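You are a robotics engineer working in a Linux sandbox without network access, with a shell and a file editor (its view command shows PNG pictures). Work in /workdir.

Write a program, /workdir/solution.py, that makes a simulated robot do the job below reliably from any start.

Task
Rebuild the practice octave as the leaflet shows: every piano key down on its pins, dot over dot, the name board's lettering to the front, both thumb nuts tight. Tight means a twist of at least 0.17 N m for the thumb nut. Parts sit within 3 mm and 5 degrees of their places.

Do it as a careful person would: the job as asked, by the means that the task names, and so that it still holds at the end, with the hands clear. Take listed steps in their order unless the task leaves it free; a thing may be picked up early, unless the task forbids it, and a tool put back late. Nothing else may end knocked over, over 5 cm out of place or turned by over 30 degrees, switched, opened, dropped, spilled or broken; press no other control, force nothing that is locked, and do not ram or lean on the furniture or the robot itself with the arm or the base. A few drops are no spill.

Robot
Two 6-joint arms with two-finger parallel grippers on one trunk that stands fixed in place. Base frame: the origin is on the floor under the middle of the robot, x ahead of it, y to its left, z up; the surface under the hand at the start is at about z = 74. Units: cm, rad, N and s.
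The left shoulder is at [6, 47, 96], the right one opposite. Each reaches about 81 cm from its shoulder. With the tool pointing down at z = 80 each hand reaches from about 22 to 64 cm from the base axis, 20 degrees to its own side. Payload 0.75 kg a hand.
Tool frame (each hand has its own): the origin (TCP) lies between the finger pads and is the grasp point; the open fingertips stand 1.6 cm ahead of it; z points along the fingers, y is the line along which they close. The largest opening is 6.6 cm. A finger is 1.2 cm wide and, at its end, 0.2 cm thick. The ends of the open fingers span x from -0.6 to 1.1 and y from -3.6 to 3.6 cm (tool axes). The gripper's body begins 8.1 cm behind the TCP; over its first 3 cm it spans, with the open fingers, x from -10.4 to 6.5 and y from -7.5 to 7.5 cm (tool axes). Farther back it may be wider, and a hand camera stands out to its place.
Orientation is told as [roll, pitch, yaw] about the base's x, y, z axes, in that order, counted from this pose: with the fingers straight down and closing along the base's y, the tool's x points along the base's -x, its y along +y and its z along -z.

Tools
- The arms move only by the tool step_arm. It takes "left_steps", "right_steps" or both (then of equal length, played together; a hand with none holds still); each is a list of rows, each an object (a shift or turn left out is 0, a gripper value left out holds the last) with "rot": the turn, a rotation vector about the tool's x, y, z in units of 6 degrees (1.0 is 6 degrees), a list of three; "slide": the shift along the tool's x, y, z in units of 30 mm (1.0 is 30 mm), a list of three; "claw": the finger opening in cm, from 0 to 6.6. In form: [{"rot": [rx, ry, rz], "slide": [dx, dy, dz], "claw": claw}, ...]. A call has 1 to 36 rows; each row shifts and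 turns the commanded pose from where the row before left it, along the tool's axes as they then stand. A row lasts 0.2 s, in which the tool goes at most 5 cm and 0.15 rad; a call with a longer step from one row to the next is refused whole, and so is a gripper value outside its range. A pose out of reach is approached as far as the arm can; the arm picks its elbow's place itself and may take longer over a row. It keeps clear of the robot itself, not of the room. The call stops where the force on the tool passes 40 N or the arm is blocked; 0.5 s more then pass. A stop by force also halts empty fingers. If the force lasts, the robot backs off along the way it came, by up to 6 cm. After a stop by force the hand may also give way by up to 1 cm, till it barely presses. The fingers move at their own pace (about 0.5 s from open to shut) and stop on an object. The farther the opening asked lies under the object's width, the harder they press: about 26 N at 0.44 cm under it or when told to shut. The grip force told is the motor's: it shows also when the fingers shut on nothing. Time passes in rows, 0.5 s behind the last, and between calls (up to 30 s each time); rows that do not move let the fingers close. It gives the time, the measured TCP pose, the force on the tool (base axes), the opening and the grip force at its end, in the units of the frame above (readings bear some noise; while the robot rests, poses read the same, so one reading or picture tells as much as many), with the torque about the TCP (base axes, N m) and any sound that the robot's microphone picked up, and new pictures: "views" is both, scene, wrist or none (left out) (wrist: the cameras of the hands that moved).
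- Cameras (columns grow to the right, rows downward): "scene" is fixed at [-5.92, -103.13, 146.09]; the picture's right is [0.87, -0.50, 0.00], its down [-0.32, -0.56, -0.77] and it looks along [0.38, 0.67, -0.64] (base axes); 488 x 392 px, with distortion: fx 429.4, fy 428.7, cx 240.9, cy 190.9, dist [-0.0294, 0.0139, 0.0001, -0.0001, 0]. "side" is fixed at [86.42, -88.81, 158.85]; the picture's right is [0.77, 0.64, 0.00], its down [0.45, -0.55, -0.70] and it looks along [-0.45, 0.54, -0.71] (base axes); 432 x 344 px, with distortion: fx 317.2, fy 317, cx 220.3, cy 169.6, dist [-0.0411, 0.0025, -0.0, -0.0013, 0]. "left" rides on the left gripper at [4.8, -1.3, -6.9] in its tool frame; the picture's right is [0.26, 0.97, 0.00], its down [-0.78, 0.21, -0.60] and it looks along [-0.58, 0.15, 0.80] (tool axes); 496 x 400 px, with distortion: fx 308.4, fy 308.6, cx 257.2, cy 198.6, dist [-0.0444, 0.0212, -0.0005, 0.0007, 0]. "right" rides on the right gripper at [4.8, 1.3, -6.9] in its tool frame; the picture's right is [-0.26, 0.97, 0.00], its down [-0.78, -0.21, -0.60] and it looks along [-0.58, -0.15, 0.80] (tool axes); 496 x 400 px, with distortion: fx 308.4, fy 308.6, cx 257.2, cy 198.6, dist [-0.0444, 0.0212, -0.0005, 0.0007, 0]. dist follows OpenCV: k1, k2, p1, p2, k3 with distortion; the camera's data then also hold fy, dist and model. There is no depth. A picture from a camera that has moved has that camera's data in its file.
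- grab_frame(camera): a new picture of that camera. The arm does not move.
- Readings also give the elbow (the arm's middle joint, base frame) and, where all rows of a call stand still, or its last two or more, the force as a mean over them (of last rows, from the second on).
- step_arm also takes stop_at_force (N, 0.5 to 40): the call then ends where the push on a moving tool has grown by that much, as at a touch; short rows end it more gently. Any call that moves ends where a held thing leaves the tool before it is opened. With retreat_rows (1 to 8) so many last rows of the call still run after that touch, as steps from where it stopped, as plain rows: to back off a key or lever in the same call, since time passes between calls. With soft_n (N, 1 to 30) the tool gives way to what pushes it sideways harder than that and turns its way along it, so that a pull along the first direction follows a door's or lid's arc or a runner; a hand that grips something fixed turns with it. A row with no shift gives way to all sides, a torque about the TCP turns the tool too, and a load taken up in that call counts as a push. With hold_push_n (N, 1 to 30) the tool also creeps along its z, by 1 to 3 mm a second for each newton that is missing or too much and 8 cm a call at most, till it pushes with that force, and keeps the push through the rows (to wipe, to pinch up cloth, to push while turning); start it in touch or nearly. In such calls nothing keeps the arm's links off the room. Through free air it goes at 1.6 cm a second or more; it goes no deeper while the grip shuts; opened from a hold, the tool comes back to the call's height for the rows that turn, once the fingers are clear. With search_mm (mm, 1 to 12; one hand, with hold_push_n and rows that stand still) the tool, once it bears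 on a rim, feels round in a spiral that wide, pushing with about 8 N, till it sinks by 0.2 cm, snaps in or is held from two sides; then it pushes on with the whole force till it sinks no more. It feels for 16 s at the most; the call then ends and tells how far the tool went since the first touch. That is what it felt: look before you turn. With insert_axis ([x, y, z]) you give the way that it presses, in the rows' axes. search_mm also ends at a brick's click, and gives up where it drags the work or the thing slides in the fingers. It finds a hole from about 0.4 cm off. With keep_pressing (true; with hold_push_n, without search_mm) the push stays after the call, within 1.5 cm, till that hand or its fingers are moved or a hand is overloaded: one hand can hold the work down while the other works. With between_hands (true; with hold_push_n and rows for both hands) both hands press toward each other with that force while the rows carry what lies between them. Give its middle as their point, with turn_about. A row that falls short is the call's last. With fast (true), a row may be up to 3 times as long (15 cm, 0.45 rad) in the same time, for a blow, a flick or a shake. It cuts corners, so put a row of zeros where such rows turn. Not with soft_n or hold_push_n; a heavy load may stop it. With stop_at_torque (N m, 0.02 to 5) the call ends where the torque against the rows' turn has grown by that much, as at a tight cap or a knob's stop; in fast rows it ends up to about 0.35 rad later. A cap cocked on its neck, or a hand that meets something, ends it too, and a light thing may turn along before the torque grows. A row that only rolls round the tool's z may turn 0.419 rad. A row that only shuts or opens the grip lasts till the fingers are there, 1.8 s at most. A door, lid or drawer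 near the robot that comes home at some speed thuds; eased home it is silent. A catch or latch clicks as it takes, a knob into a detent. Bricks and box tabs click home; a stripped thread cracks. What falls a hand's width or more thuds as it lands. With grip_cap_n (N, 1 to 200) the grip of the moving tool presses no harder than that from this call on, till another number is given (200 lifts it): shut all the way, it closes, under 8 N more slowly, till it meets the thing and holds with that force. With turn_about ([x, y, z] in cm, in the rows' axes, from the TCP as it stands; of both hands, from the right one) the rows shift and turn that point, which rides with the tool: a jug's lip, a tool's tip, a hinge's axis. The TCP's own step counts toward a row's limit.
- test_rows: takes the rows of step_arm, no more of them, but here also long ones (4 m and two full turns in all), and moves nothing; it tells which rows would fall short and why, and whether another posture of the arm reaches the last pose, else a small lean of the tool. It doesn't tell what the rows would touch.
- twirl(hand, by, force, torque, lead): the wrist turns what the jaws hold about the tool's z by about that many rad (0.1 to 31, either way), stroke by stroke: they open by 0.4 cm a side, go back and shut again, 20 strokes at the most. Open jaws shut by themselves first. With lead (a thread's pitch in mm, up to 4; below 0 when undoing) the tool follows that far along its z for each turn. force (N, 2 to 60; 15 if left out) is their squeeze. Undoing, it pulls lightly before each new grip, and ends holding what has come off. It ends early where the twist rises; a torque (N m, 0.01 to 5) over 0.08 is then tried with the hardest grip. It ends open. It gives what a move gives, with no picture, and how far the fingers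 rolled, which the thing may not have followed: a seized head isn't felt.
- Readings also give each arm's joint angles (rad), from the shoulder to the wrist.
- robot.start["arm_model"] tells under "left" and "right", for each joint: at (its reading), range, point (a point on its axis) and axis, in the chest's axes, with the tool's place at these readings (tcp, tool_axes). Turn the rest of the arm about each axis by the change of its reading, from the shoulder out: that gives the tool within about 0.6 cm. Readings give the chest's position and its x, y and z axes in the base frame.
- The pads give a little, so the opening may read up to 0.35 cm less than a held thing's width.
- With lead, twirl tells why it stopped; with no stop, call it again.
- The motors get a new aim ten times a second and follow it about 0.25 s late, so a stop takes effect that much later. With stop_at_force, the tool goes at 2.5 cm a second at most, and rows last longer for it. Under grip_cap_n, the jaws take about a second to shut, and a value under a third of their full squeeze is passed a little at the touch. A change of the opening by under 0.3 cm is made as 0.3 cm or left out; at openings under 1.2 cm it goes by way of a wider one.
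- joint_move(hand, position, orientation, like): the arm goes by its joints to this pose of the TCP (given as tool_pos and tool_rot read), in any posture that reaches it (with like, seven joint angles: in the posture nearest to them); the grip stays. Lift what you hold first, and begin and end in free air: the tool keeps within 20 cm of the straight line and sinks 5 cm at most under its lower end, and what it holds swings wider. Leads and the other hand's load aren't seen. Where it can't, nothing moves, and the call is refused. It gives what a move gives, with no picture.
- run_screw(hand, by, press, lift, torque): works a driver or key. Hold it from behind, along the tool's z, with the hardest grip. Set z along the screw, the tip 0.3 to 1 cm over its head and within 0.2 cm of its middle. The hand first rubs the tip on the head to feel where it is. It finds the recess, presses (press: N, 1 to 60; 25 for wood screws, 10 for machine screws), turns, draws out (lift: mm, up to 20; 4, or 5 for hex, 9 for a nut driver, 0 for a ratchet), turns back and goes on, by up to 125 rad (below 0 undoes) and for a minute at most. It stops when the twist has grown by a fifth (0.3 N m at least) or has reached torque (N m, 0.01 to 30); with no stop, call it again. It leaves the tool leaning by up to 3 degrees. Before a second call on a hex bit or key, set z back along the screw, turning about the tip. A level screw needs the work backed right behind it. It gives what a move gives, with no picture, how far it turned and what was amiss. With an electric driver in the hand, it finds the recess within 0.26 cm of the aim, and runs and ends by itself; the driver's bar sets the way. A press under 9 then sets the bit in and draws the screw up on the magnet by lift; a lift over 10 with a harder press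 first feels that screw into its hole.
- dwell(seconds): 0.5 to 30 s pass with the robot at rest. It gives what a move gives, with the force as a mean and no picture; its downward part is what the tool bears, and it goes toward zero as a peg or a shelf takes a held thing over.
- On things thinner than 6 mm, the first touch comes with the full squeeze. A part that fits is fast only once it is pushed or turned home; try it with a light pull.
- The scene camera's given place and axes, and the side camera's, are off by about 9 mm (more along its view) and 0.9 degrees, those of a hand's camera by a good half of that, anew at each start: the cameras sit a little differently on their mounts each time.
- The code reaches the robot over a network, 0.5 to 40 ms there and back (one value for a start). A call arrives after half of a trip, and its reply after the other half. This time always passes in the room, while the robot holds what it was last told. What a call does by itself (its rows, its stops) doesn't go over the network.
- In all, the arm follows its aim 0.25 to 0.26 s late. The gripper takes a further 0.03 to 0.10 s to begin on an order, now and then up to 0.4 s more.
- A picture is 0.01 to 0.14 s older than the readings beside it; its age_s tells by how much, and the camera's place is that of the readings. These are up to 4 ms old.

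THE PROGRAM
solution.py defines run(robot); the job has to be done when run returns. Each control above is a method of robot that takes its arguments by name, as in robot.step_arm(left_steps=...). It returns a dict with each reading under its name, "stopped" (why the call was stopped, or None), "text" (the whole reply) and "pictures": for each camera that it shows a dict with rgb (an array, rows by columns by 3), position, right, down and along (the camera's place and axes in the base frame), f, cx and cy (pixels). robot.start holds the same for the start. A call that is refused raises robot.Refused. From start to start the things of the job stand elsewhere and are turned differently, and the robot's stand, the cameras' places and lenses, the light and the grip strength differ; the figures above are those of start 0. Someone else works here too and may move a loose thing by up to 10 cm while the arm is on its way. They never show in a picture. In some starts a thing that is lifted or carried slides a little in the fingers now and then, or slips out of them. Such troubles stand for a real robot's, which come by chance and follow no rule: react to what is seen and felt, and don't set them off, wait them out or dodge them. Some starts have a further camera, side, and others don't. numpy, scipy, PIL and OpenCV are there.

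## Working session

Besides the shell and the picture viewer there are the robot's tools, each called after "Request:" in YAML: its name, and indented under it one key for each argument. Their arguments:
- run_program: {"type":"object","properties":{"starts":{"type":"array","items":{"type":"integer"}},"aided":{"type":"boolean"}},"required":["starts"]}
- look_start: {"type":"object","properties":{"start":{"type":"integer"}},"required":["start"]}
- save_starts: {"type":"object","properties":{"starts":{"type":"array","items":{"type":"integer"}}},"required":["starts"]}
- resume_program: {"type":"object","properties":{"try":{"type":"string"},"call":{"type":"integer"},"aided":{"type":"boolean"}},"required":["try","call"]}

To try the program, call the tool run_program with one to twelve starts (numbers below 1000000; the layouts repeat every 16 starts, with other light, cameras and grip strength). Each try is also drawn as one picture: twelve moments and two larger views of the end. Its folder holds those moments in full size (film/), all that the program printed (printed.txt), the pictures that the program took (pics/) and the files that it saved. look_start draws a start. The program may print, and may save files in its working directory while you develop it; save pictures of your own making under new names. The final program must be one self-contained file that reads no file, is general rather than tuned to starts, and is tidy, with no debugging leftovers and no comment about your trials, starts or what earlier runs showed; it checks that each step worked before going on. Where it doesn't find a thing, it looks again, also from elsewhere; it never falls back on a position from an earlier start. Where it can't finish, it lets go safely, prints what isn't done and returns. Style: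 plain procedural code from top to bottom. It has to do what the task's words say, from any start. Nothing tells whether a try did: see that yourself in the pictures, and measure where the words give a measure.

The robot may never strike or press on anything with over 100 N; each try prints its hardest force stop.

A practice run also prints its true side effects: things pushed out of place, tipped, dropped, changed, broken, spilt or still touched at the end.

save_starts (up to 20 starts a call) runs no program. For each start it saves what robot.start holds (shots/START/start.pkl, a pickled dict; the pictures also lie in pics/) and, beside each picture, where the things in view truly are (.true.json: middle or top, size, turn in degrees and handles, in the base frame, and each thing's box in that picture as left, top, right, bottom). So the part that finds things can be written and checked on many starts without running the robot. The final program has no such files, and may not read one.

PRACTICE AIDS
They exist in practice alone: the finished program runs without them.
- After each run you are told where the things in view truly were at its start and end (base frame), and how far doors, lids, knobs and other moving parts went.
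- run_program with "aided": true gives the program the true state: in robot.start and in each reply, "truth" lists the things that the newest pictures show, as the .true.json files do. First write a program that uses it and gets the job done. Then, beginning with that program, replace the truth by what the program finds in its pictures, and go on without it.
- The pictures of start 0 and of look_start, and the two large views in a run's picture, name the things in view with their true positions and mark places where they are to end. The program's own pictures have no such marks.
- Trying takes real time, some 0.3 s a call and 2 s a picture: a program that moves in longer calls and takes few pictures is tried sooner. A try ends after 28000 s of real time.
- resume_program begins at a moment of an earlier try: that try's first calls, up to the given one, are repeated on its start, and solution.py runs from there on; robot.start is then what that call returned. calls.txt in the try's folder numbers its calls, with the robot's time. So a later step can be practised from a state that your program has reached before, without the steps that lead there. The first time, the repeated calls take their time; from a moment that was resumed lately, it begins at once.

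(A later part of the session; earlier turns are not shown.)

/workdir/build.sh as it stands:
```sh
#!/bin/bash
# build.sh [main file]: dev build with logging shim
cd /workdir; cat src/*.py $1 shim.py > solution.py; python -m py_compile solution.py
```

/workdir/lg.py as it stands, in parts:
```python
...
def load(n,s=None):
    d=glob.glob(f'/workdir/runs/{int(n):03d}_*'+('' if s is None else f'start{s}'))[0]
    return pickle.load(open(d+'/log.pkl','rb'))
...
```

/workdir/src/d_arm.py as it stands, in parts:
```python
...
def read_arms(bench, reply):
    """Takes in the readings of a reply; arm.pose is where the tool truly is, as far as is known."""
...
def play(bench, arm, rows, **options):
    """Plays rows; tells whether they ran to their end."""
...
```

```bash
cd /workdir && cat src/f_find.py src/g_survey.py src/h_room.py
```

```text
# ---------------------------------------------------------------- finding things on maps seen from above

CELL = 0.3
MAP_XS, MAP_YS = np.arange(-12, 110, CELL), np.arange(-108, 84, CELL)
WORKTOP = ((10, 86), (-84, 60))
TINT_AXES = np.array([[1, 1, 1], [1, -1, 0], [1, 1, -2]], np.float32) / np.array([[3], [1], [2]], np.float32)
TINT_SPREADS = {"table": (0.2, 0.04, 0.03), "white": (0.13, 0.04, 0.06), "black": (0.2, 0.035, 0.035),
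                "mahogany": (0.2, 0.08, 0.06), "felt": (0.2, 0.05, 0.04), "wood": (0.14, 0.035, 0.05),
                "board": (0.17, 0.035, 0.05), "brass": (0.2, 0.04, 0.07)}


def open_pixels(shot):
    """Where a picture is not hidden by the fingers."""
    clear = np.ones(shot.picture["rgb"].shape[:2], np.float32)
    for corners in apply(inverse(shot.arm.mount), shot.fingers.corners):
        flat = corners[:, :2] / np.maximum(corners[:, 2:], 0.3)
        outline = flat * shot.picture["f"] + (shot.picture["cx"], shot.picture["cy"])
        cv2.fillConvexPoly(clear, cv2.convexHull(outline.astype(np.int32)), 0)
    return cv2.erode(clear, np.ones((11, 11)))


def raw_tints(shot):
    """Brightness and two hues of each pixel."""
    return np.log(cv2.GaussianBlur(shot.picture["rgb"].astype(np.float32), (0, 0), 0.7) + 15) @ TINT_AXES.T


def commonest_hue(shots):
    hues = np.concatenate([raw_tints(shot)[open_pixels(shot) > 0][::7, 1:] for shot in shots])
    counts, first, second = np.histogram2d(*hues.T, 100, ((-0.8, 0.2), (-0.4, 0.6)))
    i, j = np.unravel_index(cv2.GaussianBlur(counts, (0, 0), 3).argmax(), counts.shape)
    return np.array([first[i], second[j]]) + 0.005


def tints(shot):
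    """The picture's tints, evened out by those of the table in it."""
    tint, table = raw_tints(shot), TINT_AXES @ LOG_PAINTS[PAINT["table"]]
    levels = tint[(np.abs(tint[..., 1:] - shot.arm.table_hue).max(2) < 0.06) & (open_pixels(shot) > 0), 0]
    return (tint + table - np.r_[np.median(levels) if len(levels) > 500 else table[0], shot.arm.table_hue]).astype(np.float32)


def likeness(tint, paint):
    miss = (tint - TINT_AXES @ LOG_PAINTS[PAINT[paint]]) / TINT_SPREADS.get(paint, (0.2, 0.12, 0.14))
    return (1 / (1 + np.exp(np.minimum(0.5 * (miss ** 2).sum(-1), 30) - 3.5))).astype(np.float32)


def make_maps(shots, layers):
    """For each (height, paint): how much each cell at that height looks like the paint.

    A cell counts as table if any shot shows the table through it.
    """
    total = np.zeros((len(layers), len(MAP_XS), len(MAP_YS)), np.float32)
    weight = total.copy()
    for shot in shots:
        tint, clear, camera = tints(shot), open_pixels(shot), camera_pose(shot)
        alike = {paint: likeness(tint, paint) for paint in {paint for height, paint in layers}}
        near = tuple(slice(*np.searchsorted(axis, (middle - 45, middle + 45))) for axis, middle in zip((MAP_XS, MAP_YS), camera[:2, 3]))
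        xs, ys = np.meshgrid(MAP_XS[near[0]], MAP_YS[near[1]], indexing="ij")
        for level in {height for height, paint in layers}:
            points = apply(inverse(camera), np.dstack([xs, ys, np.full(xs.shape, level)]))
            pixels = to_pixels(shot.picture, points[..., :2] / np.maximum(points[..., 2:], 0.1))
            seen = cv2.remap(clear, *pixels, cv2.INTER_NEAREST)
            steep = seen * ((camera[2, 3] - level) / np.linalg.norm(points, axis=2)) ** 4
            for n, (height, paint) in enumerate(layers):
                if height == level:
                    value = cv2.remap(alike[paint], *pixels, cv2.INTER_LINEAR)
                    if paint == "table":
                        total[n][near] = np.maximum(total[n][near], value * seen)
                        weight[n][near] = np.maximum(weight[n][near], seen)
                    else:
                        total[n][near] += value * steep
                        weight[n][near] += steep
    return (total + 0.004) / (weight + 0.01)


def stencil(form, rest):
    """Points on and around the top of a shape that lies in the pose rest: places, layers on the maps and weights."""
    corners = apply(rest, form.corners.reshape(-1, 3))
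    spans = [np.linspace(low + 0.3, high - 0.3, min(int((high - low) / 1.2), 9) * 2 + 3)
             for low, high in zip(corners.min(0)[:2], corners.max(0)[:2])]
    points = np.array(list(itertools.product(*(np.r_[span[0] - 0.9, span, span[-1] + 0.9] for span in spans))))
    met = cast([(form, pose((0, 0, 9000), DOWN) @ rest)], points * [-1, 1] / (9000 - corners[:, 2].max()))
    inside = met.body == 0
    distance = np.linalg.norm(points[:, None] - points[inside], axis=2)
    heights = np.round((9000 - met.depth[inside][distance.argmin(1)] - 0.2) / 0.6) * 0.6 + 0.2
    around = ~inside & (distance.min(1) > 0.8)
    kept = inside | around
    layers = [(round(height, 1), list(PAINTS)[paint]) for height, paint in zip(heights[kept], met.paint[kept])]
    weights = np.where(inside, 0.65 / inside.sum(), 0.35 / around.sum())
    return Record(points=points[kept], layers=layers, weights=weights[kept].astype(np.float32), rest=rest)


def search(shots, stencils, area, yaws, count):
    """For each stencil the best places in the area, as (score, pose)."""
    layers = sorted({layer for item in stencils for layer in item.layers})
    maps = make_maps(shots, layers)
    within = np.outer(*((axis > low) & (axis < high) for axis, (low, high) in zip((MAP_XS, MAP_YS), area)))
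    results = []
    for item in stencils:
        numbers = np.array([layers.index(layer) for layer in item.layers])
        central = numbers[np.linalg.norm(item.points, axis=1) < 1.3]
        seeds = np.flatnonzero(within & (maps[[n for n in central if layers[n][1] != "table"]].max(0) > 0.41))
        scores = np.zeros((len(yaws), len(seeds)), np.float32)
        for n, yaw in enumerate(yaws):
            rows, columns = np.round(item.points @ turn(Z * yaw)[:2, :2].T / CELL).astype(int).T
            for jump, weight in zip(numbers * within.size + rows * len(MAP_YS) + columns, item.weights):
                scores[n] += weight * maps.ravel()[seeds + jump]
        places = np.c_[MAP_XS[seeds // len(MAP_YS)], MAP_YS[seeds % len(MAP_YS)]]
        best, found = scores.max(0), []
        while len(found) < count and best.any():
            n = best.argmax()
            a = flat_pose(*places[n], 0, yaws[scores[:, n].argmax()])
            found.append((float(best[n]), a @ item.rest))
            best[(np.abs((places - places[n]) @ a[:2, :2]) < item.points.max(0) * [0.8, 1]).all(1)] = 0
        results.append(found)
    return results


# ---------------------------------------------------------------- the first look round

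def find_frame(bench, arm, shots, area):
    """Finds the frame in one arm's shots and with it that arm's joint offsets; gives its pose, or None."""
    frame, pattern = bench.frame, stencil(bench.frame.form, pose(Z * TABLE))
    hits = [(*hit, shot) for shot in shots for hit in search([shot], [pattern], area, np.arange(-0.4, 0.41, 0.04), 1)[0]]
    hits.sort(key=lambda hit: -hit[0])
    for score, frame.pose, first in hits[:4]:
        arm.offsets = np.zeros(6)
        for shot in shots:
            shot.slack = np.zeros(6)
        for chosen in ([first], [hit[2] for hit in hits[:3]], shots):
            match = refine(chosen, [frame], {frame: lying(frame.pose, 10, 0.3)}, WIDE, [arm])[frame]
            if match.share < 0.35:
                break
        else:
            return frame.pose
    return None


def join_arms(bench, seen):
    """Turns each arm about its shoulder till both see the frame in one place."""
    swings = [np.r_[np.cross(Z, a[:3, 3] - arm.shoulder)[:2], 25] for arm, a in zip(bench.arms, seen)]
    apart = gap(*seen)[[0, 1, 5]] * [1, 1, 25]
    angles = np.linalg.lstsq(np.c_[swings[0], -swings[1]], apart, rcond=None)[0]
    for arm, angle in zip(bench.arms, angles):
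        arm.offsets = arm.offsets + angle * np.eye(6)[0]
    first = bench.arms[0]
    bench.frame.pose = pose(first.shoulder, turn(Z * angles[0])) @ pose(-first.shoulder) @ seen[0]


def footprint(form, a, margin=0.0):
    return cv2.convexHull(np.float32([corner[:2] + margin * np.array(side) for corner in apply(a, form.corners.reshape(-1, 3))
                                      for side in ((1, 0), (0, 1), (-1, 0), (0, -1))]))


def top_of(thing):
    return apply(thing.pose, thing.form.corners)[..., 2].max()


def taken(bench, part, a):
    """Whether a good share of the room that the part would fill in the pose a belongs to another thing."""
    own = footprint(part.form, a)
    return any(cv2.intersectConvexConvex(own, footprint(thing.form, thing.pose))[0] > 0.3 * cv2.contourArea(own)
               and top_of(thing) > a[2, 3] + 0.5 for thing in bench.things
               if thing.pose is not None and thing not in (part, bench.platform))


def sample_tints(shots, things, part, points, normal):
    """Tints of points on one face of a part (NaN where hidden), from the shot that shows them best, and how well."""
    best, found = 0, None
    for shot in shots:
        shown, bodies = bodies_in(shot, things)
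        if part in shown:
            a = bodies[shown.index(part)][1]
            places = apply(a, points)
            flat = places[:, :2] / np.maximum(places[:, 2:], 0.1)
            clear = cast(bodies + [(shot.fingers, inverse(shot.arm.mount))], flat).depth > places[:, 2] - 0.3
            clear &= colours_at(shot.picture, flat[None])[1][0]
            middle = places.mean(0)
            size = -(a[:3, :3] @ normal) @ middle / norm(middle) ** 2 * clear.mean() ** 2
            if size > best and clear.mean() > 0.6:
                best, found = size, cv2.remap(tints(shot), *to_pixels(shot.picture, flat[None]), cv2.INTER_LINEAR)[0]
                found[~clear] = np.nan
    return best, found


def dot_name(shots, things, key):
    """Which white key this is, by the colour of its dot; None where the dot does not show."""
    ring = [(-11.17 + 0.55 * np.cos(angle), 0.55 * np.sin(angle), 1.8) for angle in np.arange(18) * np.pi / 9]
    beside = [(x, y, 1.8) for x in (-10.0, -9.7) for y in np.linspace(-0.75, 0.75, 6)]
    size, found = sample_tints(shots, things, key, ring + beside, Z)
    if size < 0.01:
        return None
    dot = found[:18] - np.nanmedian(found[18:], axis=0)
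    dot = np.nanmedian(dot[np.argsort(-np.abs(dot).sum(1))[:12]], axis=0)
    known = (LOG_PAINTS[[PAINT[colour] for colour in WHITE_KEYS]] - LOG_PAINTS[PAINT["white"]]) @ TINT_AXES.T
    misses = [min(norm((dot - share * tint) * [0.4, 1, 1]) for share in (0.55, 0.7, 0.85, 1, 1.15)) for tint in known]
    return list(WHITE_KEYS)[np.argmin(misses)] + " key" if min(misses) < 0.2 else None


def best_shots(shots, point, count):
    """The shots that have the point nearest and well in view."""
    places = [apply(inverse(camera_pose(shot)), point) for shot in shots]
    costs = [norm(p) + 100 * (np.abs(p[:2]) > p[2] * np.array([0.7, 0.55])).any() for p in places]
    return [shots[n] for n in np.argsort(costs)[:count]]


def try_place(bench, shots, part, a):
    """Fits a part to the shots near the pose a; gives the share of its edges that were found."""
    part.pose = a
    chosen = [Record(**vars(shot)) for shot in best_shots(shots, a[:3, 3], 3)]
    return refine(chosen, [part, *near(bench, part, 3)], {part: lying(a, 1.0, 0.08)}, WIDE[3:])[part].share


def settle(bench, shots, part, a):
    """The same, with tries farther along the part where the first does not convince, and a cheek block both ways round."""
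    best = (-1, a)
    for along in (0, 1.6, -1.6, 3.2, -3.2):
        for yaw in (0, np.pi) if part.kind == "cheek" else (0,):
            share = try_place(bench, shots, part, nudged(a @ pose(X * along), np.r_[0, 0, 0, Z * yaw]))
            best = max(best, (share, part.pose), key=lambda item: item[0])
        if best[0] > 0.42 or part.kind == "nut":
            break
    share, part.pose = best
    return share


def near(bench, part, distance):
    outline = footprint(part.form, part.pose, distance)
    return [thing for thing in bench.things if thing is not part and thing.pose is not None
            and cv2.intersectConvexConvex(outline, footprint(thing.form, thing.pose))[0] > 0]


def locate(bench, shots, area, rests):
    """Seeks the parts whose place is not known; rests(part) gives the ways in which one may lie."""
    kinds = {part.kind: Record(**vars(part)) for part in bench.parts if part.pose is None}
    patterns = [(part, stencil(part.form, rest)) for part in kinds.values() for rest in rests(part)]
    results = search(shots, [item for part, item in patterns], area, np.arange(0, 2 * np.pi, 0.04), 14)
    hits = [(*hit, model) for (model, item), found in zip(patterns, results) for hit in found if hit[0] > 0.5]
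    hits.sort(key=lambda hit: -hit[0])
    for score, a, model in hits + [hit for hit in hits if hit[2].kind == "white"][:8]:
        kin = ("white", "wide") if model.kind in ("white", "wide") else (model.kind,)
        wanted = [part for part in bench.parts if part.pose is None and part.kind in kin]
        if not wanted or taken(bench, model, a):
            continue
        part = wanted[0]
        if len(kin) > 1:
            probe = Record(**vars(model))
            settle(bench, shots, probe, a)
            name = dot_name(shots, [probe, *near(bench, probe, 10)], probe)
            named = [key for key in wanted if key.name == name or (name is None and len(wanted) == 1)]
            if not named:
                continue
            part = named[0]
            a = probe.pose @ pose(Y * (model.tail - part.tail))
        if settle(bench, shots, part, a) < 0.25 or taken(bench, part, part.pose):
            part.pose = None


# ---------------------------------------------------------------- room for the hands

LEAFLET_LEAN = 0.25


def lattice(first, second, counts):
    """Points that fill the solid between two rectangles, each given as (xs, ys, z)."""
    u, v, w = (share.ravel() for share in np.meshgrid(*(np.linspace(0, 1, count) for count in counts)))
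    ends = [np.c_[xs[0] + u * (xs[1] - xs[0]), ys[0] + v * (ys[1] - ys[0]), np.full(len(u), z)] for xs, ys, z in (first, second)]
    return ends[0] + w[:, None] * (ends[1] - ends[0])


def block(xs, ys, zs, counts):
    return lattice((xs, ys, zs[0]), (xs, ys, zs[1]), counts)


FINGER_POINTS = np.vstack([lattice(((-0.2, 0.8), (0, 0.16), 1.63), ((-1.35, 1.43), (0.32, 1.6), -1.55), (5, 2, 8)),
                           lattice(((-1.5, 1.5), (0.36, 1.8), -2.0), ((-2.5, 2.1), (0.6, 3.0), -4.4), (5, 3, 4)),
                           block((-3.2, 3.25), (0.55, 3.1), (-5.2, -7.5), (5, 2, 2))])
BODY_POINTS = np.vstack([block((-2.5, 2.5), (-7.5, 7.5), (-8, -11), (3, 9, 2)), block((-10.4, -4), (-2.2, 2.2), (-8, -12), (4, 3, 2)),
                         block((3, 6.5), (-2.6, 2.6), (-6, -9), (3, 3, 2)), block((-3, 3), (-3, 3), (-13, -22), (2, 2, 4))])


def hand_points(opening):
    finger = FINGER_POINTS + Y * opening / 2
    return np.vstack([finger, finger * [1, -1, 1], BODY_POINTS])


def part_points(part):
    low, high = part.form.low, part.form.high
    return block((low[0], high[0]), (low[1], high[1]), (0, high[2]), (int(high[0] - low[0]) + 1, 2, 2))


def clearance(bench, points, ignored=()):
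    """About how far the points are from the nearest thing; below zero inside one."""
    least = 3.0
    for thing in bench.things:
        if thing.pose is not None and thing.holder is None and thing not in ignored:
            own = apply(inverse(thing.pose), points)
            own = own[((own > thing.form.low - least) & (own < thing.form.high + least)).all(1)]
            if len(own):
                corners = thing.form.corners
                close = ((corners.max(1) > own.min(0) - least) & (corners.min(1) < own.max(0) + least)).all(1)
                planes = thing.form.planes[close]
                least = (planes[..., :3] @ own.T + planes[..., 3:]).max(1).min(initial=least)
    rows = (points[:, 0] - LEAFLET_LEAN * (points[:, 2] - TABLE) - MAP_XS[0]) / CELL
    columns = (points[:, 1] - MAP_YS[0]) / CELL
    cells = np.clip(np.c_[rows, columns].astype(int), 0, np.array(bench.backdrop.shape) - 1)
    return min(least, bench.backdrop[cells[:, 0], cells[:, 1]].min() - 0.5)


def find_backdrop(shots):
    """Distance of each map cell from the large things that stand behind the parts, such as the leaflet."""
    hidden = (make_maps(shots, [(TABLE, "table")])[0] < 0.45) & (MAP_XS > 57)[:, None]
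    large = cv2.morphologyEx(hidden.astype(np.uint8), cv2.MORPH_OPEN, np.ones((35, 35)))
    return cv2.distanceTransform(1 - large, cv2.DIST_L2, 5) * CELL


def path_clearance(bench, arm, poses, opening):
    """The least room that the hand and what it holds have in these poses."""
    points = hand_points(opening)
    if arm.held:
        points = np.vstack([points, apply(arm.held.grip, part_points(arm.held))])
    return min(clearance(bench, apply(a, points)) for a in poses)


def drawn_in(arm, a, spare=0.4):
    """The pose, moved toward the shoulder as far as the reach requires."""
    wrist = wrists(arm, a[None])[0]
    level = np.sqrt(max((REACH - spare) ** 2 - wrist[2] ** 2, 1))
    return shifted(a, -wrist * [1, 1, 0] * max(1 - level / norm(wrist[:2]), 0))


def travel(bench, arm, target, claw=None):
    """Takes the hand to a pose above the work, on the lowest way that leaves it room."""
    arm.trim = np.eye(4)
    read_arms(bench, bench.reply)
    start, best = arm.pose, (-np.inf, None)
    opening = arm.opening if claw is None else max(claw, arm.opening)
    wanted = min(1.2, 0.9 * path_clearance(bench, arm, [start, target], opening))
    hub = arm.shoulder + [28, -arm.sign * 18, 0]
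    for height, by_hub in ((0, False), (84, False), (87, False), (90, False), (94, False), (92, True), (100, True)):
        ends = [drawn_in(arm, shifted(a, Z * max(height - a[2, 3], 0))) for a in (start, target)]
        middle = route(arm, ends)
        middle = [pose((*hub[:2], height), middle[len(middle) // 2][:3, :3])] * by_hub
        stations = [ends[0]] * int(height > start[2, 3]) + middle + [ends[1]] * int(height > target[2, 3]) + [target]
        path = route(arm, [start, *stations], 0.5)
        if spare_reach(arm, path).min() > -0.6:
            best = max(best, (path_clearance(bench, arm, path, opening), stations), key=lambda item: item[0])
            if best[0] >= wanted:
                break
    if best[0] < min(wanted, 0.2):
        raise Setback("no free way for the hand")
    if not move(bench, arm, *best[1], claw=claw):
        raise Setback("the hand met something on its way")


def make_way(bench, arm):
    """Parks the other arm at its own side."""
    other = bench.arms[bench.arms[0] is arm]
    rest = hand_pose((30, other.sign * 52, 99), -other.sign * 0.2)
    if norm(other.pose[:3, 3] - rest[:3, 3]) > 12:
        travel(bench, other, rest)


def snap(bench, arm):
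    read_arms(bench, bench.robot.grab_frame(camera=arm.side))
    return take_shot(bench, arm)


def look(bench, arm, spreads, schedule=MEDIUM):
    """Takes a picture, fits the camera and the things named in spreads to it and trims the arm's pose by that."""
    shot = snap(bench, arm)
    untrimmed = camera_pose(shot)
    matches = refine([shot], bench.things, spreads, schedule)
    arm.trim = camera_pose(shot) @ inverse(untrimmed)
    read_arms(bench, bench.reply)
    bench.shot = shot
    return matches


def viewpoint(bench, arm, point, yaw, distance=22.0, slant=0.35):
    """A tool pose within reach from which the camera sees the point: as near as may be to this heading and slant."""
    sight = arm.mount[:3, :3] @ np.array([0, -0.17, 1]) / np.hypot(0.17, 1)
    choices = []
    for turned, tilt, farther in itertools.product((0, 0.4, -0.4, 0.8, -0.8, 1.3, -1.3), (0, 0.2, 0.4, 0.6), (0, 5, 10, 16)):
        a = hand_pose((0, 0, 0), yaw + turned, 0.45 - slant - tilt)
        a[:3, 3] = point - a[:3, :3] @ (arm.mount[:3, 3] + sight * (distance + farther))
        choices.append((abs(turned) + 2 * tilt + farther / 12, a))
    for cost, a in sorted(choices, key=lambda choice: choice[0]):
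        if spare_reach(arm, a)[0] > 0.5 and a[2, 3] > 82 and path_clearance(bench, arm, [a], 6.6) > 2:
            return a
    return None


def view(bench, arm, point, yaw, **wishes):
    """A list with one shot of the point, or with none where it cannot be seen."""
    a = viewpoint(bench, arm, point, yaw, **wishes)
    if a is None:
        return []
    make_way(bench, arm)
    travel(bench, arm, a, claw=None if arm.held else 6.6)
    return [snap(bench, arm)]


def heading(arm, point):
    return np.arctan2(point[1] - arm.shoulder[1], point[0] - arm.shoulder[0])


def nearest_arm(bench, point):
    return min(bench.arms, key=lambda arm: norm(point - arm.shoulder))
```

```bash
cd /workdir && cat src/i_start.py src/j_hold.py src/k_fit.py main.py shim.py dev.py lg.py t_plan.py tmp/v.py
```

```text
# ---------------------------------------------------------------- getting to know the bench

FIRST_VIEWS = {  # x, y, z, yaw and pitch of the tool
    "right": ((28, -60, 100, 0.26, 0.25), (48, -60, 99, 0.26, 0.15), (50, -42, 99, 0.26, 0.1), (28, -42, 100, 0.26, 0.25),
              (26, -26, 100, 0.26, 0.25), (46, -24, 98, 0.26, 0.05), (27, -9, 100, 0.26, 0.25)),
    "left": ((28, 37, 100, -0.26, 0.25), (49, 34, 99, -0.26, 0.15), (46, 14, 98, -0.26, 0.05), (28, 21, 100, -0.26, 0.25),
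             (27, 5, 100, -0.26, 0.25)),
}


def set_up(robot):
    bench = Record(robot=robot, arms=[make_arm(robot.start, side) for side in ("right", "left")], parts=make_parts(),
                   frame=make_part("frame", "fixed", frame_solids()), platform=make_platform(),
                   backdrop=np.full((len(MAP_XS), len(MAP_YS)), 99.0))
    bench.things = [bench.frame, bench.platform, *bench.parts]
    read_arms(bench, robot.start)
    return bench


def calibrate(bench):
    """Looks over the table with both hands, finds the frame and learns the errors of the joints and cameras."""
    shots, seen, area = [], [], ((14, 45), (-40, 12))
    for arm in bench.arms:
        make_way(bench, arm)
        own = []
        for x, y, z, yaw, pitch in FIRST_VIEWS[arm.side]:
            move(bench, arm, hand_pose((x, y, z), yaw, pitch), claw=6.6)
            own.append(snap(bench, arm))
        arm.mount = twist(np.median([mount_in(shot) for shot in own], axis=0))
        arm.table_hue = commonest_hue(own)
        shots += own
        if not seen:
            bench.frame.pose = find_frame(bench, arm, own[-3:], area)
        frame = seen[0] if seen else bench.frame.pose
        if frame is None:
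            raise Setback("the frame is not in sight")
        area, middle = [(value - 7, value + 7) for value in frame[:2, 3]], apply(frame, (12, 0, BOARD))
        close = own[-1:]
        for turned, slant in ((0, 0.5), (-1.0, 0.3), (1.2, 0.2)):
            close += view(bench, arm, middle, heading(arm, middle) + turned, distance=27, slant=slant)
        shots += close[1:]
        seen.append(find_frame(bench, arm, close, area))
        if seen[-1] is None:
            raise Setback("the frame is not in sight")
    join_arms(bench, seen)
    refine(shots, [bench.frame, bench.platform], {bench.frame: lying(bench.frame.pose, 10, 0.3)}, MEDIUM, bench.arms)
    return shots


def upright(part):
    return [pose(Z * TABLE)]


def survey(bench):
    shots = calibrate(bench)
    locate(bench, shots, WORKTOP, upright)
    spreads = {thing: lying(thing.pose, 1, 0.1) for thing in [bench.frame, *bench.parts] if thing.pose is not None}
    refine(shots, bench.things, spreads, FINE, bench.arms)
    bench.backdrop = find_backdrop(shots)
    bench.shots = shots


# ---------------------------------------------------------------- taking, carrying and setting down

TIP = 1.63  # of the fingers, ahead of the TCP
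HOLDS = {  # where along a part it may be held (the first places suit its fitting), and how deep
    "white": ((4.5,), (2.5, 0.5, 6.5), 1.05), "wide": ((4.5,), (2.5, 0.5, 6.5), 1.05), "black": ((2.1,), (0.5, 4.0), 1.05),
    "cheek": ((-1.0, 1.0), (-2.0, 3.0), 2.0), "strip": ((0.0,), (-4.0, 4.0), 1.3), "name": ((0.0,), (-4.0, 4.0), 1.6),
    "rail": ((0.0,), (-4.0, 4.0), 0.85), "nut": ((0.0,), (), 1.05),
}
WIDTHS = {"white": 1.27, "wide": 2.22, "black": 1.24, "cheek": 2.37, "strip": 1.08, "name": 1.02, "rail": 1.75, "nut": 2.47}
IN_HAND = np.array([0.4, 0.06, 0.25, 0.012, 0.04, 0.012])


def make_hold(part, along, yaw, pitch, roll, cost):
    """tool is the tool's pose in the part's frame; at yaw 0 the hand's camera is on the side of the part's front."""
    depth = HOLDS[part.kind][2] - 0.5 * abs(np.sin(pitch)) * (part.form.high[2] < 2.0)
    tool = hand_pose((along, part.tail, part.form.high[2] - depth), 0, pitch, roll) @ pose((-0.3, 0, -TIP))
    tool = pose((along, part.tail, 0), turn(Z * yaw)) @ pose((-along, -part.tail, 0)) @ tool
    return Record(tool=tool, cost=cost, width=WIDTHS[part.kind], roll=roll)


def holds(part, fitting):
    """The ways to hold a part, the best first."""
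    good, other, depth = HOLDS[part.kind]
    yaws = np.arange(12) * np.pi / 6 if part.kind == "nut" else (0, np.pi)
    pitches = (0, -0.15, 0.15, -0.3, 0.3, -0.45, -0.6, -0.75)
    if fitting and part.kind in ("white", "wide", "black"):
        yaws = (0,)
    if fitting and part.kind == "nut":
        pitches = (0, -0.1)
    rolls = (0,) if fitting else (0, 0.15, -0.15, 0.3, -0.3, 0.45, -0.45, 0.6, -0.6)
    found = [make_hold(part, along, yaw, pitch, roll, 0.3 * (along in other) + 2 * abs(pitch) + 8 * abs(roll))
             for along in (good if fitting else good + other) for yaw in yaws for pitch in pitches for roll in rolls]
    return sorted(found, key=lambda hold: hold.cost)


def has_room(bench, arm, part, a, hold, play_room, rise):
    """Whether the hand can come down on the part in the pose a and go up again."""
    tool = a @ hold.tool
    if spare_reach(arm, [tool, shifted(tool, Z * rise)]).min() < 0.15:
        return False
    points = apply(tool, hand_points(hold.width + play_room))
    if points[-len(BODY_POINTS):, 2].min() < TABLE + 1.2 or points[:, 2].min() < TABLE + 0.15:
        return False
    return (clearance(bench, points, [part]) > 0.1 and clearance(bench, points[-len(BODY_POINTS):]) > 0.9
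            and clearance(bench, points - tool[:3, 2] * 2.5, [part]) > 0.1)


def direct_plan(bench, part, a):
    """The cheapest arm and hold that can take the part from the pose a and also fit it."""
    target = bench.frame.pose @ part.place
    for hold in holds(part, True):
        for arm in bench.arms:
            for place in places_for(part, target):
                if has_room(bench, arm, part, shifted(place, Z * part.drop), hold, 0.4, 3) and has_room(bench, arm, part, a, hold, 0.8, 2):
                    return Record(arm=arm, hold=hold, cost=hold.cost, place=place, relay=None)
    return None


def places_for(part, target):
    turns = {"strip": (0, np.pi), "rail": (0, np.pi), "nut": np.arange(12) * np.pi / 6}.get(part.kind, (0,))
    return [target @ flat_pose(0, 0, 0, yaw) for yaw in turns]


def relay_plan(bench, part):
    """The cheapest way to bring the part to the shelf so that it can be fitted from there."""
    spots = [flat_pose(SHELF_EDGE - 5 - abs(np.cos(yaw)) * part.form.high[0], 0, SHELF, yaw) for yaw in np.radians((90, -90, 60, -60, 120, -120))]
    onward = sorted(((plan.cost, n) for n, spot in enumerate(spots) for plan in [direct_plan(bench, part, spot)] if plan))
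    for hold in holds(part, False) if onward else ():
        for arm in sorted(bench.arms, key=lambda arm: norm(arm.shoulder - part.pose[:3, 3])):
            if has_room(bench, arm, part, part.pose, hold, 0.8, 2):
                for cost, n in onward:
                    if has_room(bench, arm, part, spots[n], hold, 0.8, 5):
                        return Record(arm=arm, hold=hold, cost=hold.cost + cost + 1.2, place=None, relay=spots[n])
    return None


def make_plan(bench, part):
    direct = direct_plan(bench, part, part.pose)
    if direct and (direct.cost < 1.0 or part.pose[2, 3] > SHELF - 1):
        return direct
    return min(filter(None, (direct, relay_plan(bench, part))), key=lambda plan: plan.cost, default=None)


def neighbours(bench, part):
    """Spreads for the loose parts round a part."""
    return {thing: lying(thing.pose, 0.15, 0.01) for thing in near(bench, part, 12) if thing in bench.parts and not thing.fitted}


def take(bench, arm, part, hold):
    """Looks at the part from close by, grips it and lifts it a little."""
    make_way(bench, arm)
    tool = part.pose @ hold.tool
    travel(bench, arm, drawn_in(arm, tool @ pose(-Z * 7)), claw=6.6)
    match = look(bench, arm, {**neighbours(bench, part), part: lying(part.pose, 0.5, 0.04)})[part]
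    note("take", part.name, arm.side, match.share, match.count, gap(tool, part.pose @ hold.tool))
    if match.share < 0.3:
        part.pose = None
        raise Setback("the part is not where it was")
    tool = part.pose @ hold.tool
    opening = next((hold.width + extra for extra in (1.6, 1.2) if has_room(bench, arm, part, part.pose, hold, extra + 0.4, 0)), hold.width + 0.8)
    arrive(bench, arm, tool @ pose(-Z * (HOLDS[part.kind][2] + 0.6)), 0.12, claw=opening)
    arrive(bench, arm, tool, 0.12, pace=0.3)
    set_fingers(bench, arm, 0)
    note("gripped", arm.opening, gap(tool, arm.pose))
    if not hold.width - 0.45 < arm.opening < hold.width + 0.3:
        set_fingers(bench, arm, opening)
        move(bench, arm, drawn_in(arm, tool @ pose(-Z * 7)))
        raise Setback("the grip missed")
    arm.held, part.holder, part.grip = part, arm, inverse(arm.pose) @ part.pose
    part.grip[1, 3] = inverse(hold.tool)[1, 3]
    move(bench, arm, shifted(arm.pose, Z * 1.5), drawn_in(arm, shifted(arm.pose, Z * 5)), pace=0.5)
    inspect(bench, arm)


def inspect(bench, arm, spreads=None):
    """Measures how the part lies in the hand."""
    part = arm.held
    if arm.opening < WIDTHS[part.kind] - 0.5:
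        arm.held = part.holder = part.pose = None
        raise Setback("the part slipped out of the hand")
    before = part.grip
    matches = look(bench, arm, {**(spreads or {}), part: IN_HAND})
    note("inspect", matches[part].share, matches[part].count, matches[bench.frame].share, matches[bench.frame].count, untwist(inverse(before) @ part.grip), bench.shot.slack)
    return matches


def let_go(bench, arm, extra):
    part = arm.held
    arm.held = part.holder = None
    set_fingers(bench, arm, arm.opening + extra)


def set_down(bench, arm, spot):
    part = arm.held
    travel(bench, arm, shifted(spot, Z * 3) @ inverse(part.grip))
    inspect(bench, arm)
    arrive(bench, arm, shifted(spot, Z * 0.7) @ inverse(part.grip), 0.2)
    move(bench, arm, spot @ inverse(part.grip), pace=0.2, free=False)
    note("set down", gap(spot, part.pose))
    let_go(bench, arm, 1.2)
    part.pose = flat_pose(*part.pose[:2, 3], spot[2, 3], yaw_of(part.pose))
    move(bench, arm, arm.pose @ pose(-Z * 5), pace=0.6)


# ---------------------------------------------------------------- fitting the parts

def seated_spreads(bench):
    return {part: np.array([0.05, 0.05, 0.05, 0.004, 0.004, 0.004]) for part in bench.parts if part.fitted}


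def fit_key(bench, arm, part, place):
    def over(height):
        return shifted(place, Z * height) @ inverse(part.grip)

    travel(bench, arm, drawn_in(arm, over(5.6)))
    inspect(bench, arm)
    arrive(bench, arm, drawn_in(arm, over(5.2)), 0.12)
    arrive(bench, arm, over(3.1), pace=0.5)
    inspect(bench, arm)
    note("hover", gap(place, part.pose))
    arrive(bench, arm, over(3.0))
    note("hover", gap(place, part.pose))
    move(bench, arm, over(part.drop), pace=0.12, free=False)
    inspect(bench, arm)
    note("threaded", gap(place, part.pose), bench.reply[arm.side + "_contact_force"])
    let_go(bench, arm, 0.5)
    move(bench, arm, drawn_in(arm, shifted(arm.pose, Z * 6)), pace=0.5)
    set_fingers(bench, arm, 6.6)
    part.pose = place
    match = look(bench, arm, {part: np.array([0.2, 0.2, 0.6, 0.03, 0.05, 0.02])})[part]
    note("seated", match.share, gap(place, part.pose))
    part.fitted = True


def run(robot):
    bench = set_up(robot)
    survey(bench)
    note([p.name for p in bench.parts if p.pose is None], [a.offsets for a in bench.arms], bench.frame.pose[:2, 3])
    for part in bench.parts[:4]:
        for attempt in range(3):
            plan = make_plan(bench, part)
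            note(part.name, plan.arm.side, plan.cost, plan.relay is not None)
            take(bench, plan.arm, part, plan.hold)
            if plan.relay is not None:
                set_down(bench, plan.arm, plan.relay)
            else:
                fit_key(bench, plan.arm, part, plan.place)
                break
    for a in bench.arms: make_way(bench, a)


import pickle as _pickle, traceback as _tb, time as _time, os as _os
np.set_printoptions(precision=3, suppress=True, linewidth=200)
_notes = open('notes.txt', 'w'); _L = None
def note(*a):
    print(f'[{len(_L.log)} t={_L.t:.0f}]', *[round(float(x), 2) if isinstance(x, (float, np.floating)) else x for x in a], file=_notes, flush=True)
class _Log:
    def __init__(s, robot):
        s.r = robot; s.start = robot.start; s.Refused = robot.Refused; s.log = []; s.tag = ''; s.extra = None; s.t = 0; s.looks = []
    def __getattr__(s, name):
        f = getattr(s.r, name)
        def g(**k):
            t = _time.time(); r = f(**k); s.t = r.get('time_s', s.t)
            s.log.append(dict(name=name, args=k, r=r, tag=s.tag, real=(t, _time.time())))
            if r.get('stopped') or 'out of reach' in r['text'] or 'sound' in r['text']: note('   !', r.get('stopped'), [l for l in r['text'].split('\n') if 'out of reach' in l or 'sound' in l])
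            return r
        return g
_look = look
def look(bench, arm, spreads, *a, **k):
    before = [(t.pose, getattr(t, 'grip', None)) for t in bench.things]
    m = _look(bench, arm, spreads, *a, **k)
    shot = Record(**vars(bench.shot)); shot.arm = {k: v for k, v in vars(arm).items() if k != 'held'}
    _L.looks.append(dict(n=len(_L.log), shot=vars(shot), before=before, spreads={bench.things.index(t): v for t, v in spreads.items() if t in bench.things},
                         things=[dict(pose=t.pose, grip=getattr(t, 'grip', None), held=t.holder.side if t.holder else None, fitted=t.fitted) for t in bench.things]))
    _L.looks[-1]['shot'].pop('fingers')
    return m
_run = run
def run(robot):
    global _L
    _L = _Log(robot)
    try: _run(_L)
    except Exception: _tb.print_exc(); note(_tb.format_exc())
    _pickle.dump((robot.start, _L.log), open('log.pkl', 'wb'))
    _pickle.dump(_L.looks, open('looks.pkl', 'wb'))
import sys,os,pickle,glob,time
import __main__
for f in sorted(glob.glob('/workdir/src/*.py')): exec(compile(open(f).read(),f,'exec'))
from show import mont
from lg import load,bgr,survey_log
np.set_printoptions(precision=3,suppress=True,linewidth=170)
def campose(p): 
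    return pose(p['position'],Rotation.from_matrix(np.array([p['right'],p['down'],p['along']]).T).as_matrix())
def overlay(pic,bodies,sought=None,scale=2,rot=True,masks=(),spacing=2.5,crop=None,up=np.array([0,0,-1.])):
    im=cv2.resize(bgr(pic,False),None,fx=scale,fy=scale,interpolation=cv2.INTER_CUBIC)
    s=find_edges(pic,bodies,range(len(bodies)) if sought is None else sought,3,up,spacing,masks)
    if len(s.flat):
        r,w=assign(s,np.zeros(len(s.flat)),1.0)
        c,rr=to_pixels(pic,s.flat)
        for a,b,ww in zip(c,rr,w): cv2.circle(im,(int((a+.5)*scale*16-8),int((b+.5)*scale*16-8)),10,(255,255,0) if ww>0.4 else (255,0,255),-1,cv2.LINE_AA,4)
    if crop: im=im[crop[1]*scale:crop[3]*scale,crop[0]*scale:crop[2]*scale]
    return cv2.rotate(im,cv2.ROTATE_180) if rot else im
Record.__module__='dev'

def shot_overlay(shot,things,scale=2,**k):
    shown,bodies=bodies_in(shot,things)
    if not shown: return cv2.resize(bgr(shot.picture),None,fx=scale,fy=scale)
    return overlay(shot.picture,bodies,scale=scale,masks=[(shot.fingers,inverse(shot.arm.mount))],up=camera_pose(shot)[2,:3],**k)
def note(*a): print(*a)
import pickle, glob, cv2, numpy as np
def load(n,s=None):
    d=glob.glob(f'/workdir/runs/{int(n):03d}_*'+('' if s is None else f'start{s}'))[0]
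    return pickle.load(open(d+'/log.pkl','rb'))
def survey_log(s): return load(7 if s<8 else 8,s)
def bgr(p,rot=True):
    i=p['rgb'][...,::-1].copy()
    return cv2.rotate(i,cv2.ROTATE_180) if rot else i
from dev import *
for st in eval(sys.argv[1]):
    s,bench,shots=pickle.load(open(f'tmp/loc{st}.pkl','rb')); t=time.time()
    bench.backdrop=find_backdrop(shots)
    for a in bench.arms: a.trim=np.eye(4)
    out=[]
    for p,q in zip(bench.parts,make_parts()):
        p.drop=q.drop
    for p in bench.parts:
        if p.pose is None: out.append(p.kind+':-'); continue
        pl=make_plan(bench,p)
        out.append(f'{p.kind[:2]}:'+('NONE' if pl is None else f"{pl.arm.side[0]}{'*' if pl.relay is not None else ''}{pl.cost:.1f}"))
        p.pose=bench.frame.pose@p.place; p.fitted=True
    print(st,round(time.time()-t),' '.join(out))
    if st==0: cv2.imwrite('tmp/b.png',np.clip(bench.backdrop[::-1,::-1]*10,0,255).astype(np.uint8))
import sys; sys.path.insert(0,'/workdir')
from dev import *
n=int(sys.argv[1]); tag=sys.argv[2]; idx=eval(sys.argv[3]); sc=float(sys.argv[4]); cols=int(sys.argv[5]); out=sys.argv[6] if len(sys.argv)>6 else 'a'
s,L=load(n)
P=[(h,p) for e in L if e['tag'].startswith(tag) for h,p in e['r'].get('pictures',{}).items()]
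ims=[]
for i in idx:
    if i>=len(P): break
    im=bgr(P[i][1],P[i][0] in('left','right')); cv2.putText(im,str(i),(5,20),0,0.6,(0,255,255),2); ims.append(im)
mont(ims,f'/workdir/tmp/{out}.png',sc,cols); print(len(P))
```

Request:
run_program:
  starts: [3]
  aided: false

```text
start 3: the program ran to its end; ended at 7 s after 3 calls; force stops 0; side effects: none; picture: runs/010_start3/film.png
truly, at the start (base frame, cm): red dot piano key middle [37.3, -35.9, 74.9], turned -86.0 degrees; orange dot piano key middle [41.6, 16.7, 74.9], turned -90.0 degrees; yellow dot piano key middle [40.7, -46.3, 74.9], turned -85.0 degrees; green dot piano key middle [41.1, 1.2, 74.9], turned -91.0 degrees; teal dot piano key middle [43.6, 27.3, 74.9], turned -96.0 degrees; blue dot piano key middle [46.2, -57.6, 74.9], turned -92.0 degrees; purple dot piano key middle [35.4, 11.7, 74.9], turned -94.0 degrees; pink dot piano key middle [35.1, -40.7, 74.9], turned -90.0 degrees; black piano key middle [39.3, 22.3, 75.5], turned -88.0 degrees; black piano key middle [45.2, 5.9, 75.5], turned -94.0 degrees; black piano key middle [39.0, -30.6, 75.5], turned -95.0 degrees; black piano key middle [38.0, -51.8, 75.5], turned -95.0 degrees; black piano key middle [44.1, 36.0, 75.5], turned -79.0 degrees; cheek block middle [61.6, -8.2, 76.2], turned 85.0 degrees; cheek block middle [61.5, -24.8, 76.2], turned 78.0 degrees; front strip middle [68.3, 20.4, 75.1], turned -64.0 degrees
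truly, at the end (base frame, cm): red dot piano key middle [37.3, -35.9, 74.9], turned -86.0 degrees; orange dot piano key middle [41.6, 16.7, 74.9], turned -90.0 degrees; yellow dot piano key middle [40.7, -46.3, 74.9], turned -85.0 degrees; green dot piano key middle [41.1, 1.2, 74.9], turned -91.0 degrees; teal dot piano key middle [43.6, 27.3, 74.9], turned -96.0 degrees; blue dot piano key middle [46.2, -57.6, 74.9], turned -92.0 degrees; purple dot piano key middle [35.4, 11.7, 74.9], turned -94.0 degrees; pink dot piano key middle [35.1, -40.7, 74.9], turned -90.0 degrees; black piano key middle [39.3, 22.3, 75.5], turned -88.0 degrees; black piano key middle [45.2, 5.9, 75.5], turned -94.0 degrees; black piano key middle [39.0, -30.6, 75.5], turned -95.0 degrees; black piano key middle [38.0, -51.8, 75.5], turned -95.0 degrees; black piano key middle [44.1, 36.0, 75.5], turned -79.0 degrees; cheek block middle [61.6, -8.2, 76.2], turned 85.0 degrees; cheek block middle [61.5, -24.8, 76.2], turned 78.0 degrees; front strip middle [68.3, 20.4, 75.1], turned -64.0 degrees
Traceback (most recent call last):
  File "solution.py", line 1371, in run
    try: _run(_L)
         ~~~~^^^^
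  File "solution.py", line 1327, in run
    survey(bench)
    ~~~~~~^^^^^^^
  File "solution.py", line 1143, in survey
    shots = calibrate(bench)
  File "solution.py", line 1116, in calibrate
    own.append(snap(bench, arm))
               ~~~~^^^^^^^^^^^^
  File "solution.py", line 1042, in snap
    read_arms(bench, bench.robot.grab_frame(camera=arm.side))
    ~~~~~~~~~^^^^^^^^^^^^^^^^^^^^^^^^^^^^^^^^^^^^^^^^^^^^^^^^
  File "solution.py", line 486, in read_arms
    roll, pitch, yaw = reply[arm.side + "_tool_rot"]
                       ~~~~~^^^^^^^^^^^^^^^^^^^^^^^^
KeyError: 'right_tool_rot'
```

```bash
cd /workdir && python -c "
from lg import *
s,L=load(10)
for e in L: print(e['name'], list(e['r'].keys())); 
print(L[-1]['r']['text']); print({k:v for k,v in L[-1]['r']['pictures']['right'].items() if k!='rgb'})
print(L[-2]['r']['text'])
"
```

```text
step_arm ['stopped', 'text', 'time_s', 'left_tool_pos', 'left_tool_rot', 'left_contact_force', 'left_moment', 'left_grip_width', 'left_grasp_force', 'left_joint angles', 'left_elbow', 'right_tool_pos', 'right_tool_rot', 'right_contact_force', 'right_moment', 'right_grip_width', 'right_grasp_force', 'right_joint angles', 'right_elbow', "left joints allow a turn about the tool's z of", 'chest position', 'chest axes', 'pictures']
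step_arm ['stopped', 'text', 'time_s', 'left_tool_pos', 'left_tool_rot', 'left_contact_force', 'left_moment', 'left_grip_width', 'left_grasp_force', 'left_joint angles', 'left_elbow', 'right_tool_pos', 'right_tool_rot', 'right_contact_force', 'right_moment', 'right_grip_width', 'right_grasp_force', 'right_joint angles', 'right_elbow', "right joints allow a turn about the tool's z of", 'chest position', 'chest axes', 'pictures']
grab_frame ['stopped', 'text', 'taken', 'pictures']
taken
{'position': array([ 24.88, -59.44, 107.83]), 'right': array([-0.0088,  0.9977, -0.0677]), 'down': array([0.924 , 0.034 , 0.3809]), 'along': array([ 0.3822, -0.0592, -0.9222]), 'f': 308.4, 'cx': 257.2, 'cy': 198.6, 'fy': 308.6, 'dist': array([-0.0444,  0.0212, -0.0005,  0.0007,  0.    ]), 'model': 'radial', 'age_s': 0.028}
time_s: 6.7
left_tool_pos: [30.05, 51.95, 98.9]
left_tool_rot: [0.003, 0.004, -0.203]
left_contact_force: [2.8, 0.6, 1.2]
left_moment: [-0.13, 0.16, -0.01]
left_grip_width: 6.6
left_grasp_force: 0.0
left_joint angles: [-0.199, -0.344, 0.0, 2.162, -0.005, 1.325, -0.401]
left_elbow: [1.6, 46.1, 126.31]
right_tool_pos: [27.97, -59.97, 100.02]
right_tool_rot: [-0.003, 0.255, 0.259]
right_contact_force: [-3.1, 1.3, -3.6]
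right_moment: [-0.05, -0.22, -0.01]
right_grip_width: 6.6
right_grasp_force: 0.1
right_joint angles: [-0.408, -0.192, 0.0, 2.005, -0.161, 1.529, -0.646]
right_elbow: [6.11, -47.01, 126.6]
right joints allow a turn about the tool's z of: [3.665, -2.269]
chest position: [0.0, 0.02, 96.0]
chest axes: [[1.0, 0.0, 0.0], [0.0, 1.0, 0.0], [0.0, 0.0, 1.0]]
```

```bash
cd /workdir && python - <<'E'
import re
p='src/h_room.py'; s=open(p).read()
s=s.replace("""    read_arms(bench, bench.robot.grab_frame(camera=arm.side))
""","""    play(bench, arm, [{}], views="wrist")
""")
open(p,'w').write(s)
E
./build.sh main.py
```

```text
(no output)
```

Request:
run_program:
  starts: [3]
  aided: false

```text
start 3: the program ran to its end; ended at 261 s after 148 calls; force stops 0; side effects: none; picture: runs/011_start3/film.png
truly, at the start (base frame, cm): red dot piano key middle [37.3, -35.9, 74.9], turned -86.0 degrees; orange dot piano key middle [41.6, 16.7, 74.9], turned -90.0 degrees; yellow dot piano key middle [40.7, -46.3, 74.9], turned -85.0 degrees; green dot piano key middle [41.1, 1.2, 74.9], turned -91.0 degrees; teal dot piano key middle [43.6, 27.3, 74.9], turned -96.0 degrees; blue dot piano key middle [46.2, -57.6, 74.9], turned -92.0 degrees; purple dot piano key middle [35.4, 11.7, 74.9], turned -94.0 degrees; pink dot piano key middle [35.1, -40.7, 74.9], turned -90.0 degrees; black piano key middle [39.3, 22.3, 75.5], turned -88.0 degrees; black piano key middle [45.2, 5.9, 75.5], turned -94.0 degrees; black piano key middle [39.0, -30.6, 75.5], turned -95.0 degrees; black piano key middle [38.0, -51.8, 75.5], turned -95.0 degrees; black piano key middle [44.1, 36.0, 75.5], turned -79.0 degrees; cheek block middle [61.6, -8.2, 76.2], turned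 85.0 degrees; cheek block middle [61.5, -24.8, 76.2], turned 78.0 degrees; front strip middle [68.3, 20.4, 75.1], turned -64.0 degrees
truly, at the end (base frame, cm): red dot piano key middle [39.6, -6.8, 77.8], turned -90.0 degrees; orange dot piano key middle [39.4, -9.1, 77.8], turned -90.0 degrees; yellow dot piano key middle [39.6, -11.5, 77.8], turned -90.0 degrees; green dot piano key middle [39.5, -13.9, 77.8], turned -90.0 degrees; teal dot piano key middle [43.6, 27.3, 74.9], turned -96.0 degrees; blue dot piano key middle [46.2, -57.6, 74.9], turned -92.0 degrees; purple dot piano key middle [35.4, 11.7, 74.9], turned -94.0 degrees; pink dot piano key middle [35.1, -40.7, 74.9], turned -90.0 degrees; black piano key middle [39.3, 22.3, 75.5], turned -88.0 degrees; black piano key middle [45.2, 5.9, 75.5], turned -94.0 degrees; black piano key middle [39.0, -30.6, 75.5], turned -95.0 degrees; black piano key middle [38.0, -51.8, 75.5], turned -95.0 degrees; black piano key middle [44.1, 36.0, 75.5], turned -79.0 degrees; cheek block middle [61.6, -8.2, 76.2], turned 85.0 degrees; cheek block middle [61.5, -24.8, 76.2], turned 78.0 degrees; front strip middle [68.3, 20.4, 75.1], turned -64.0 degrees
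```

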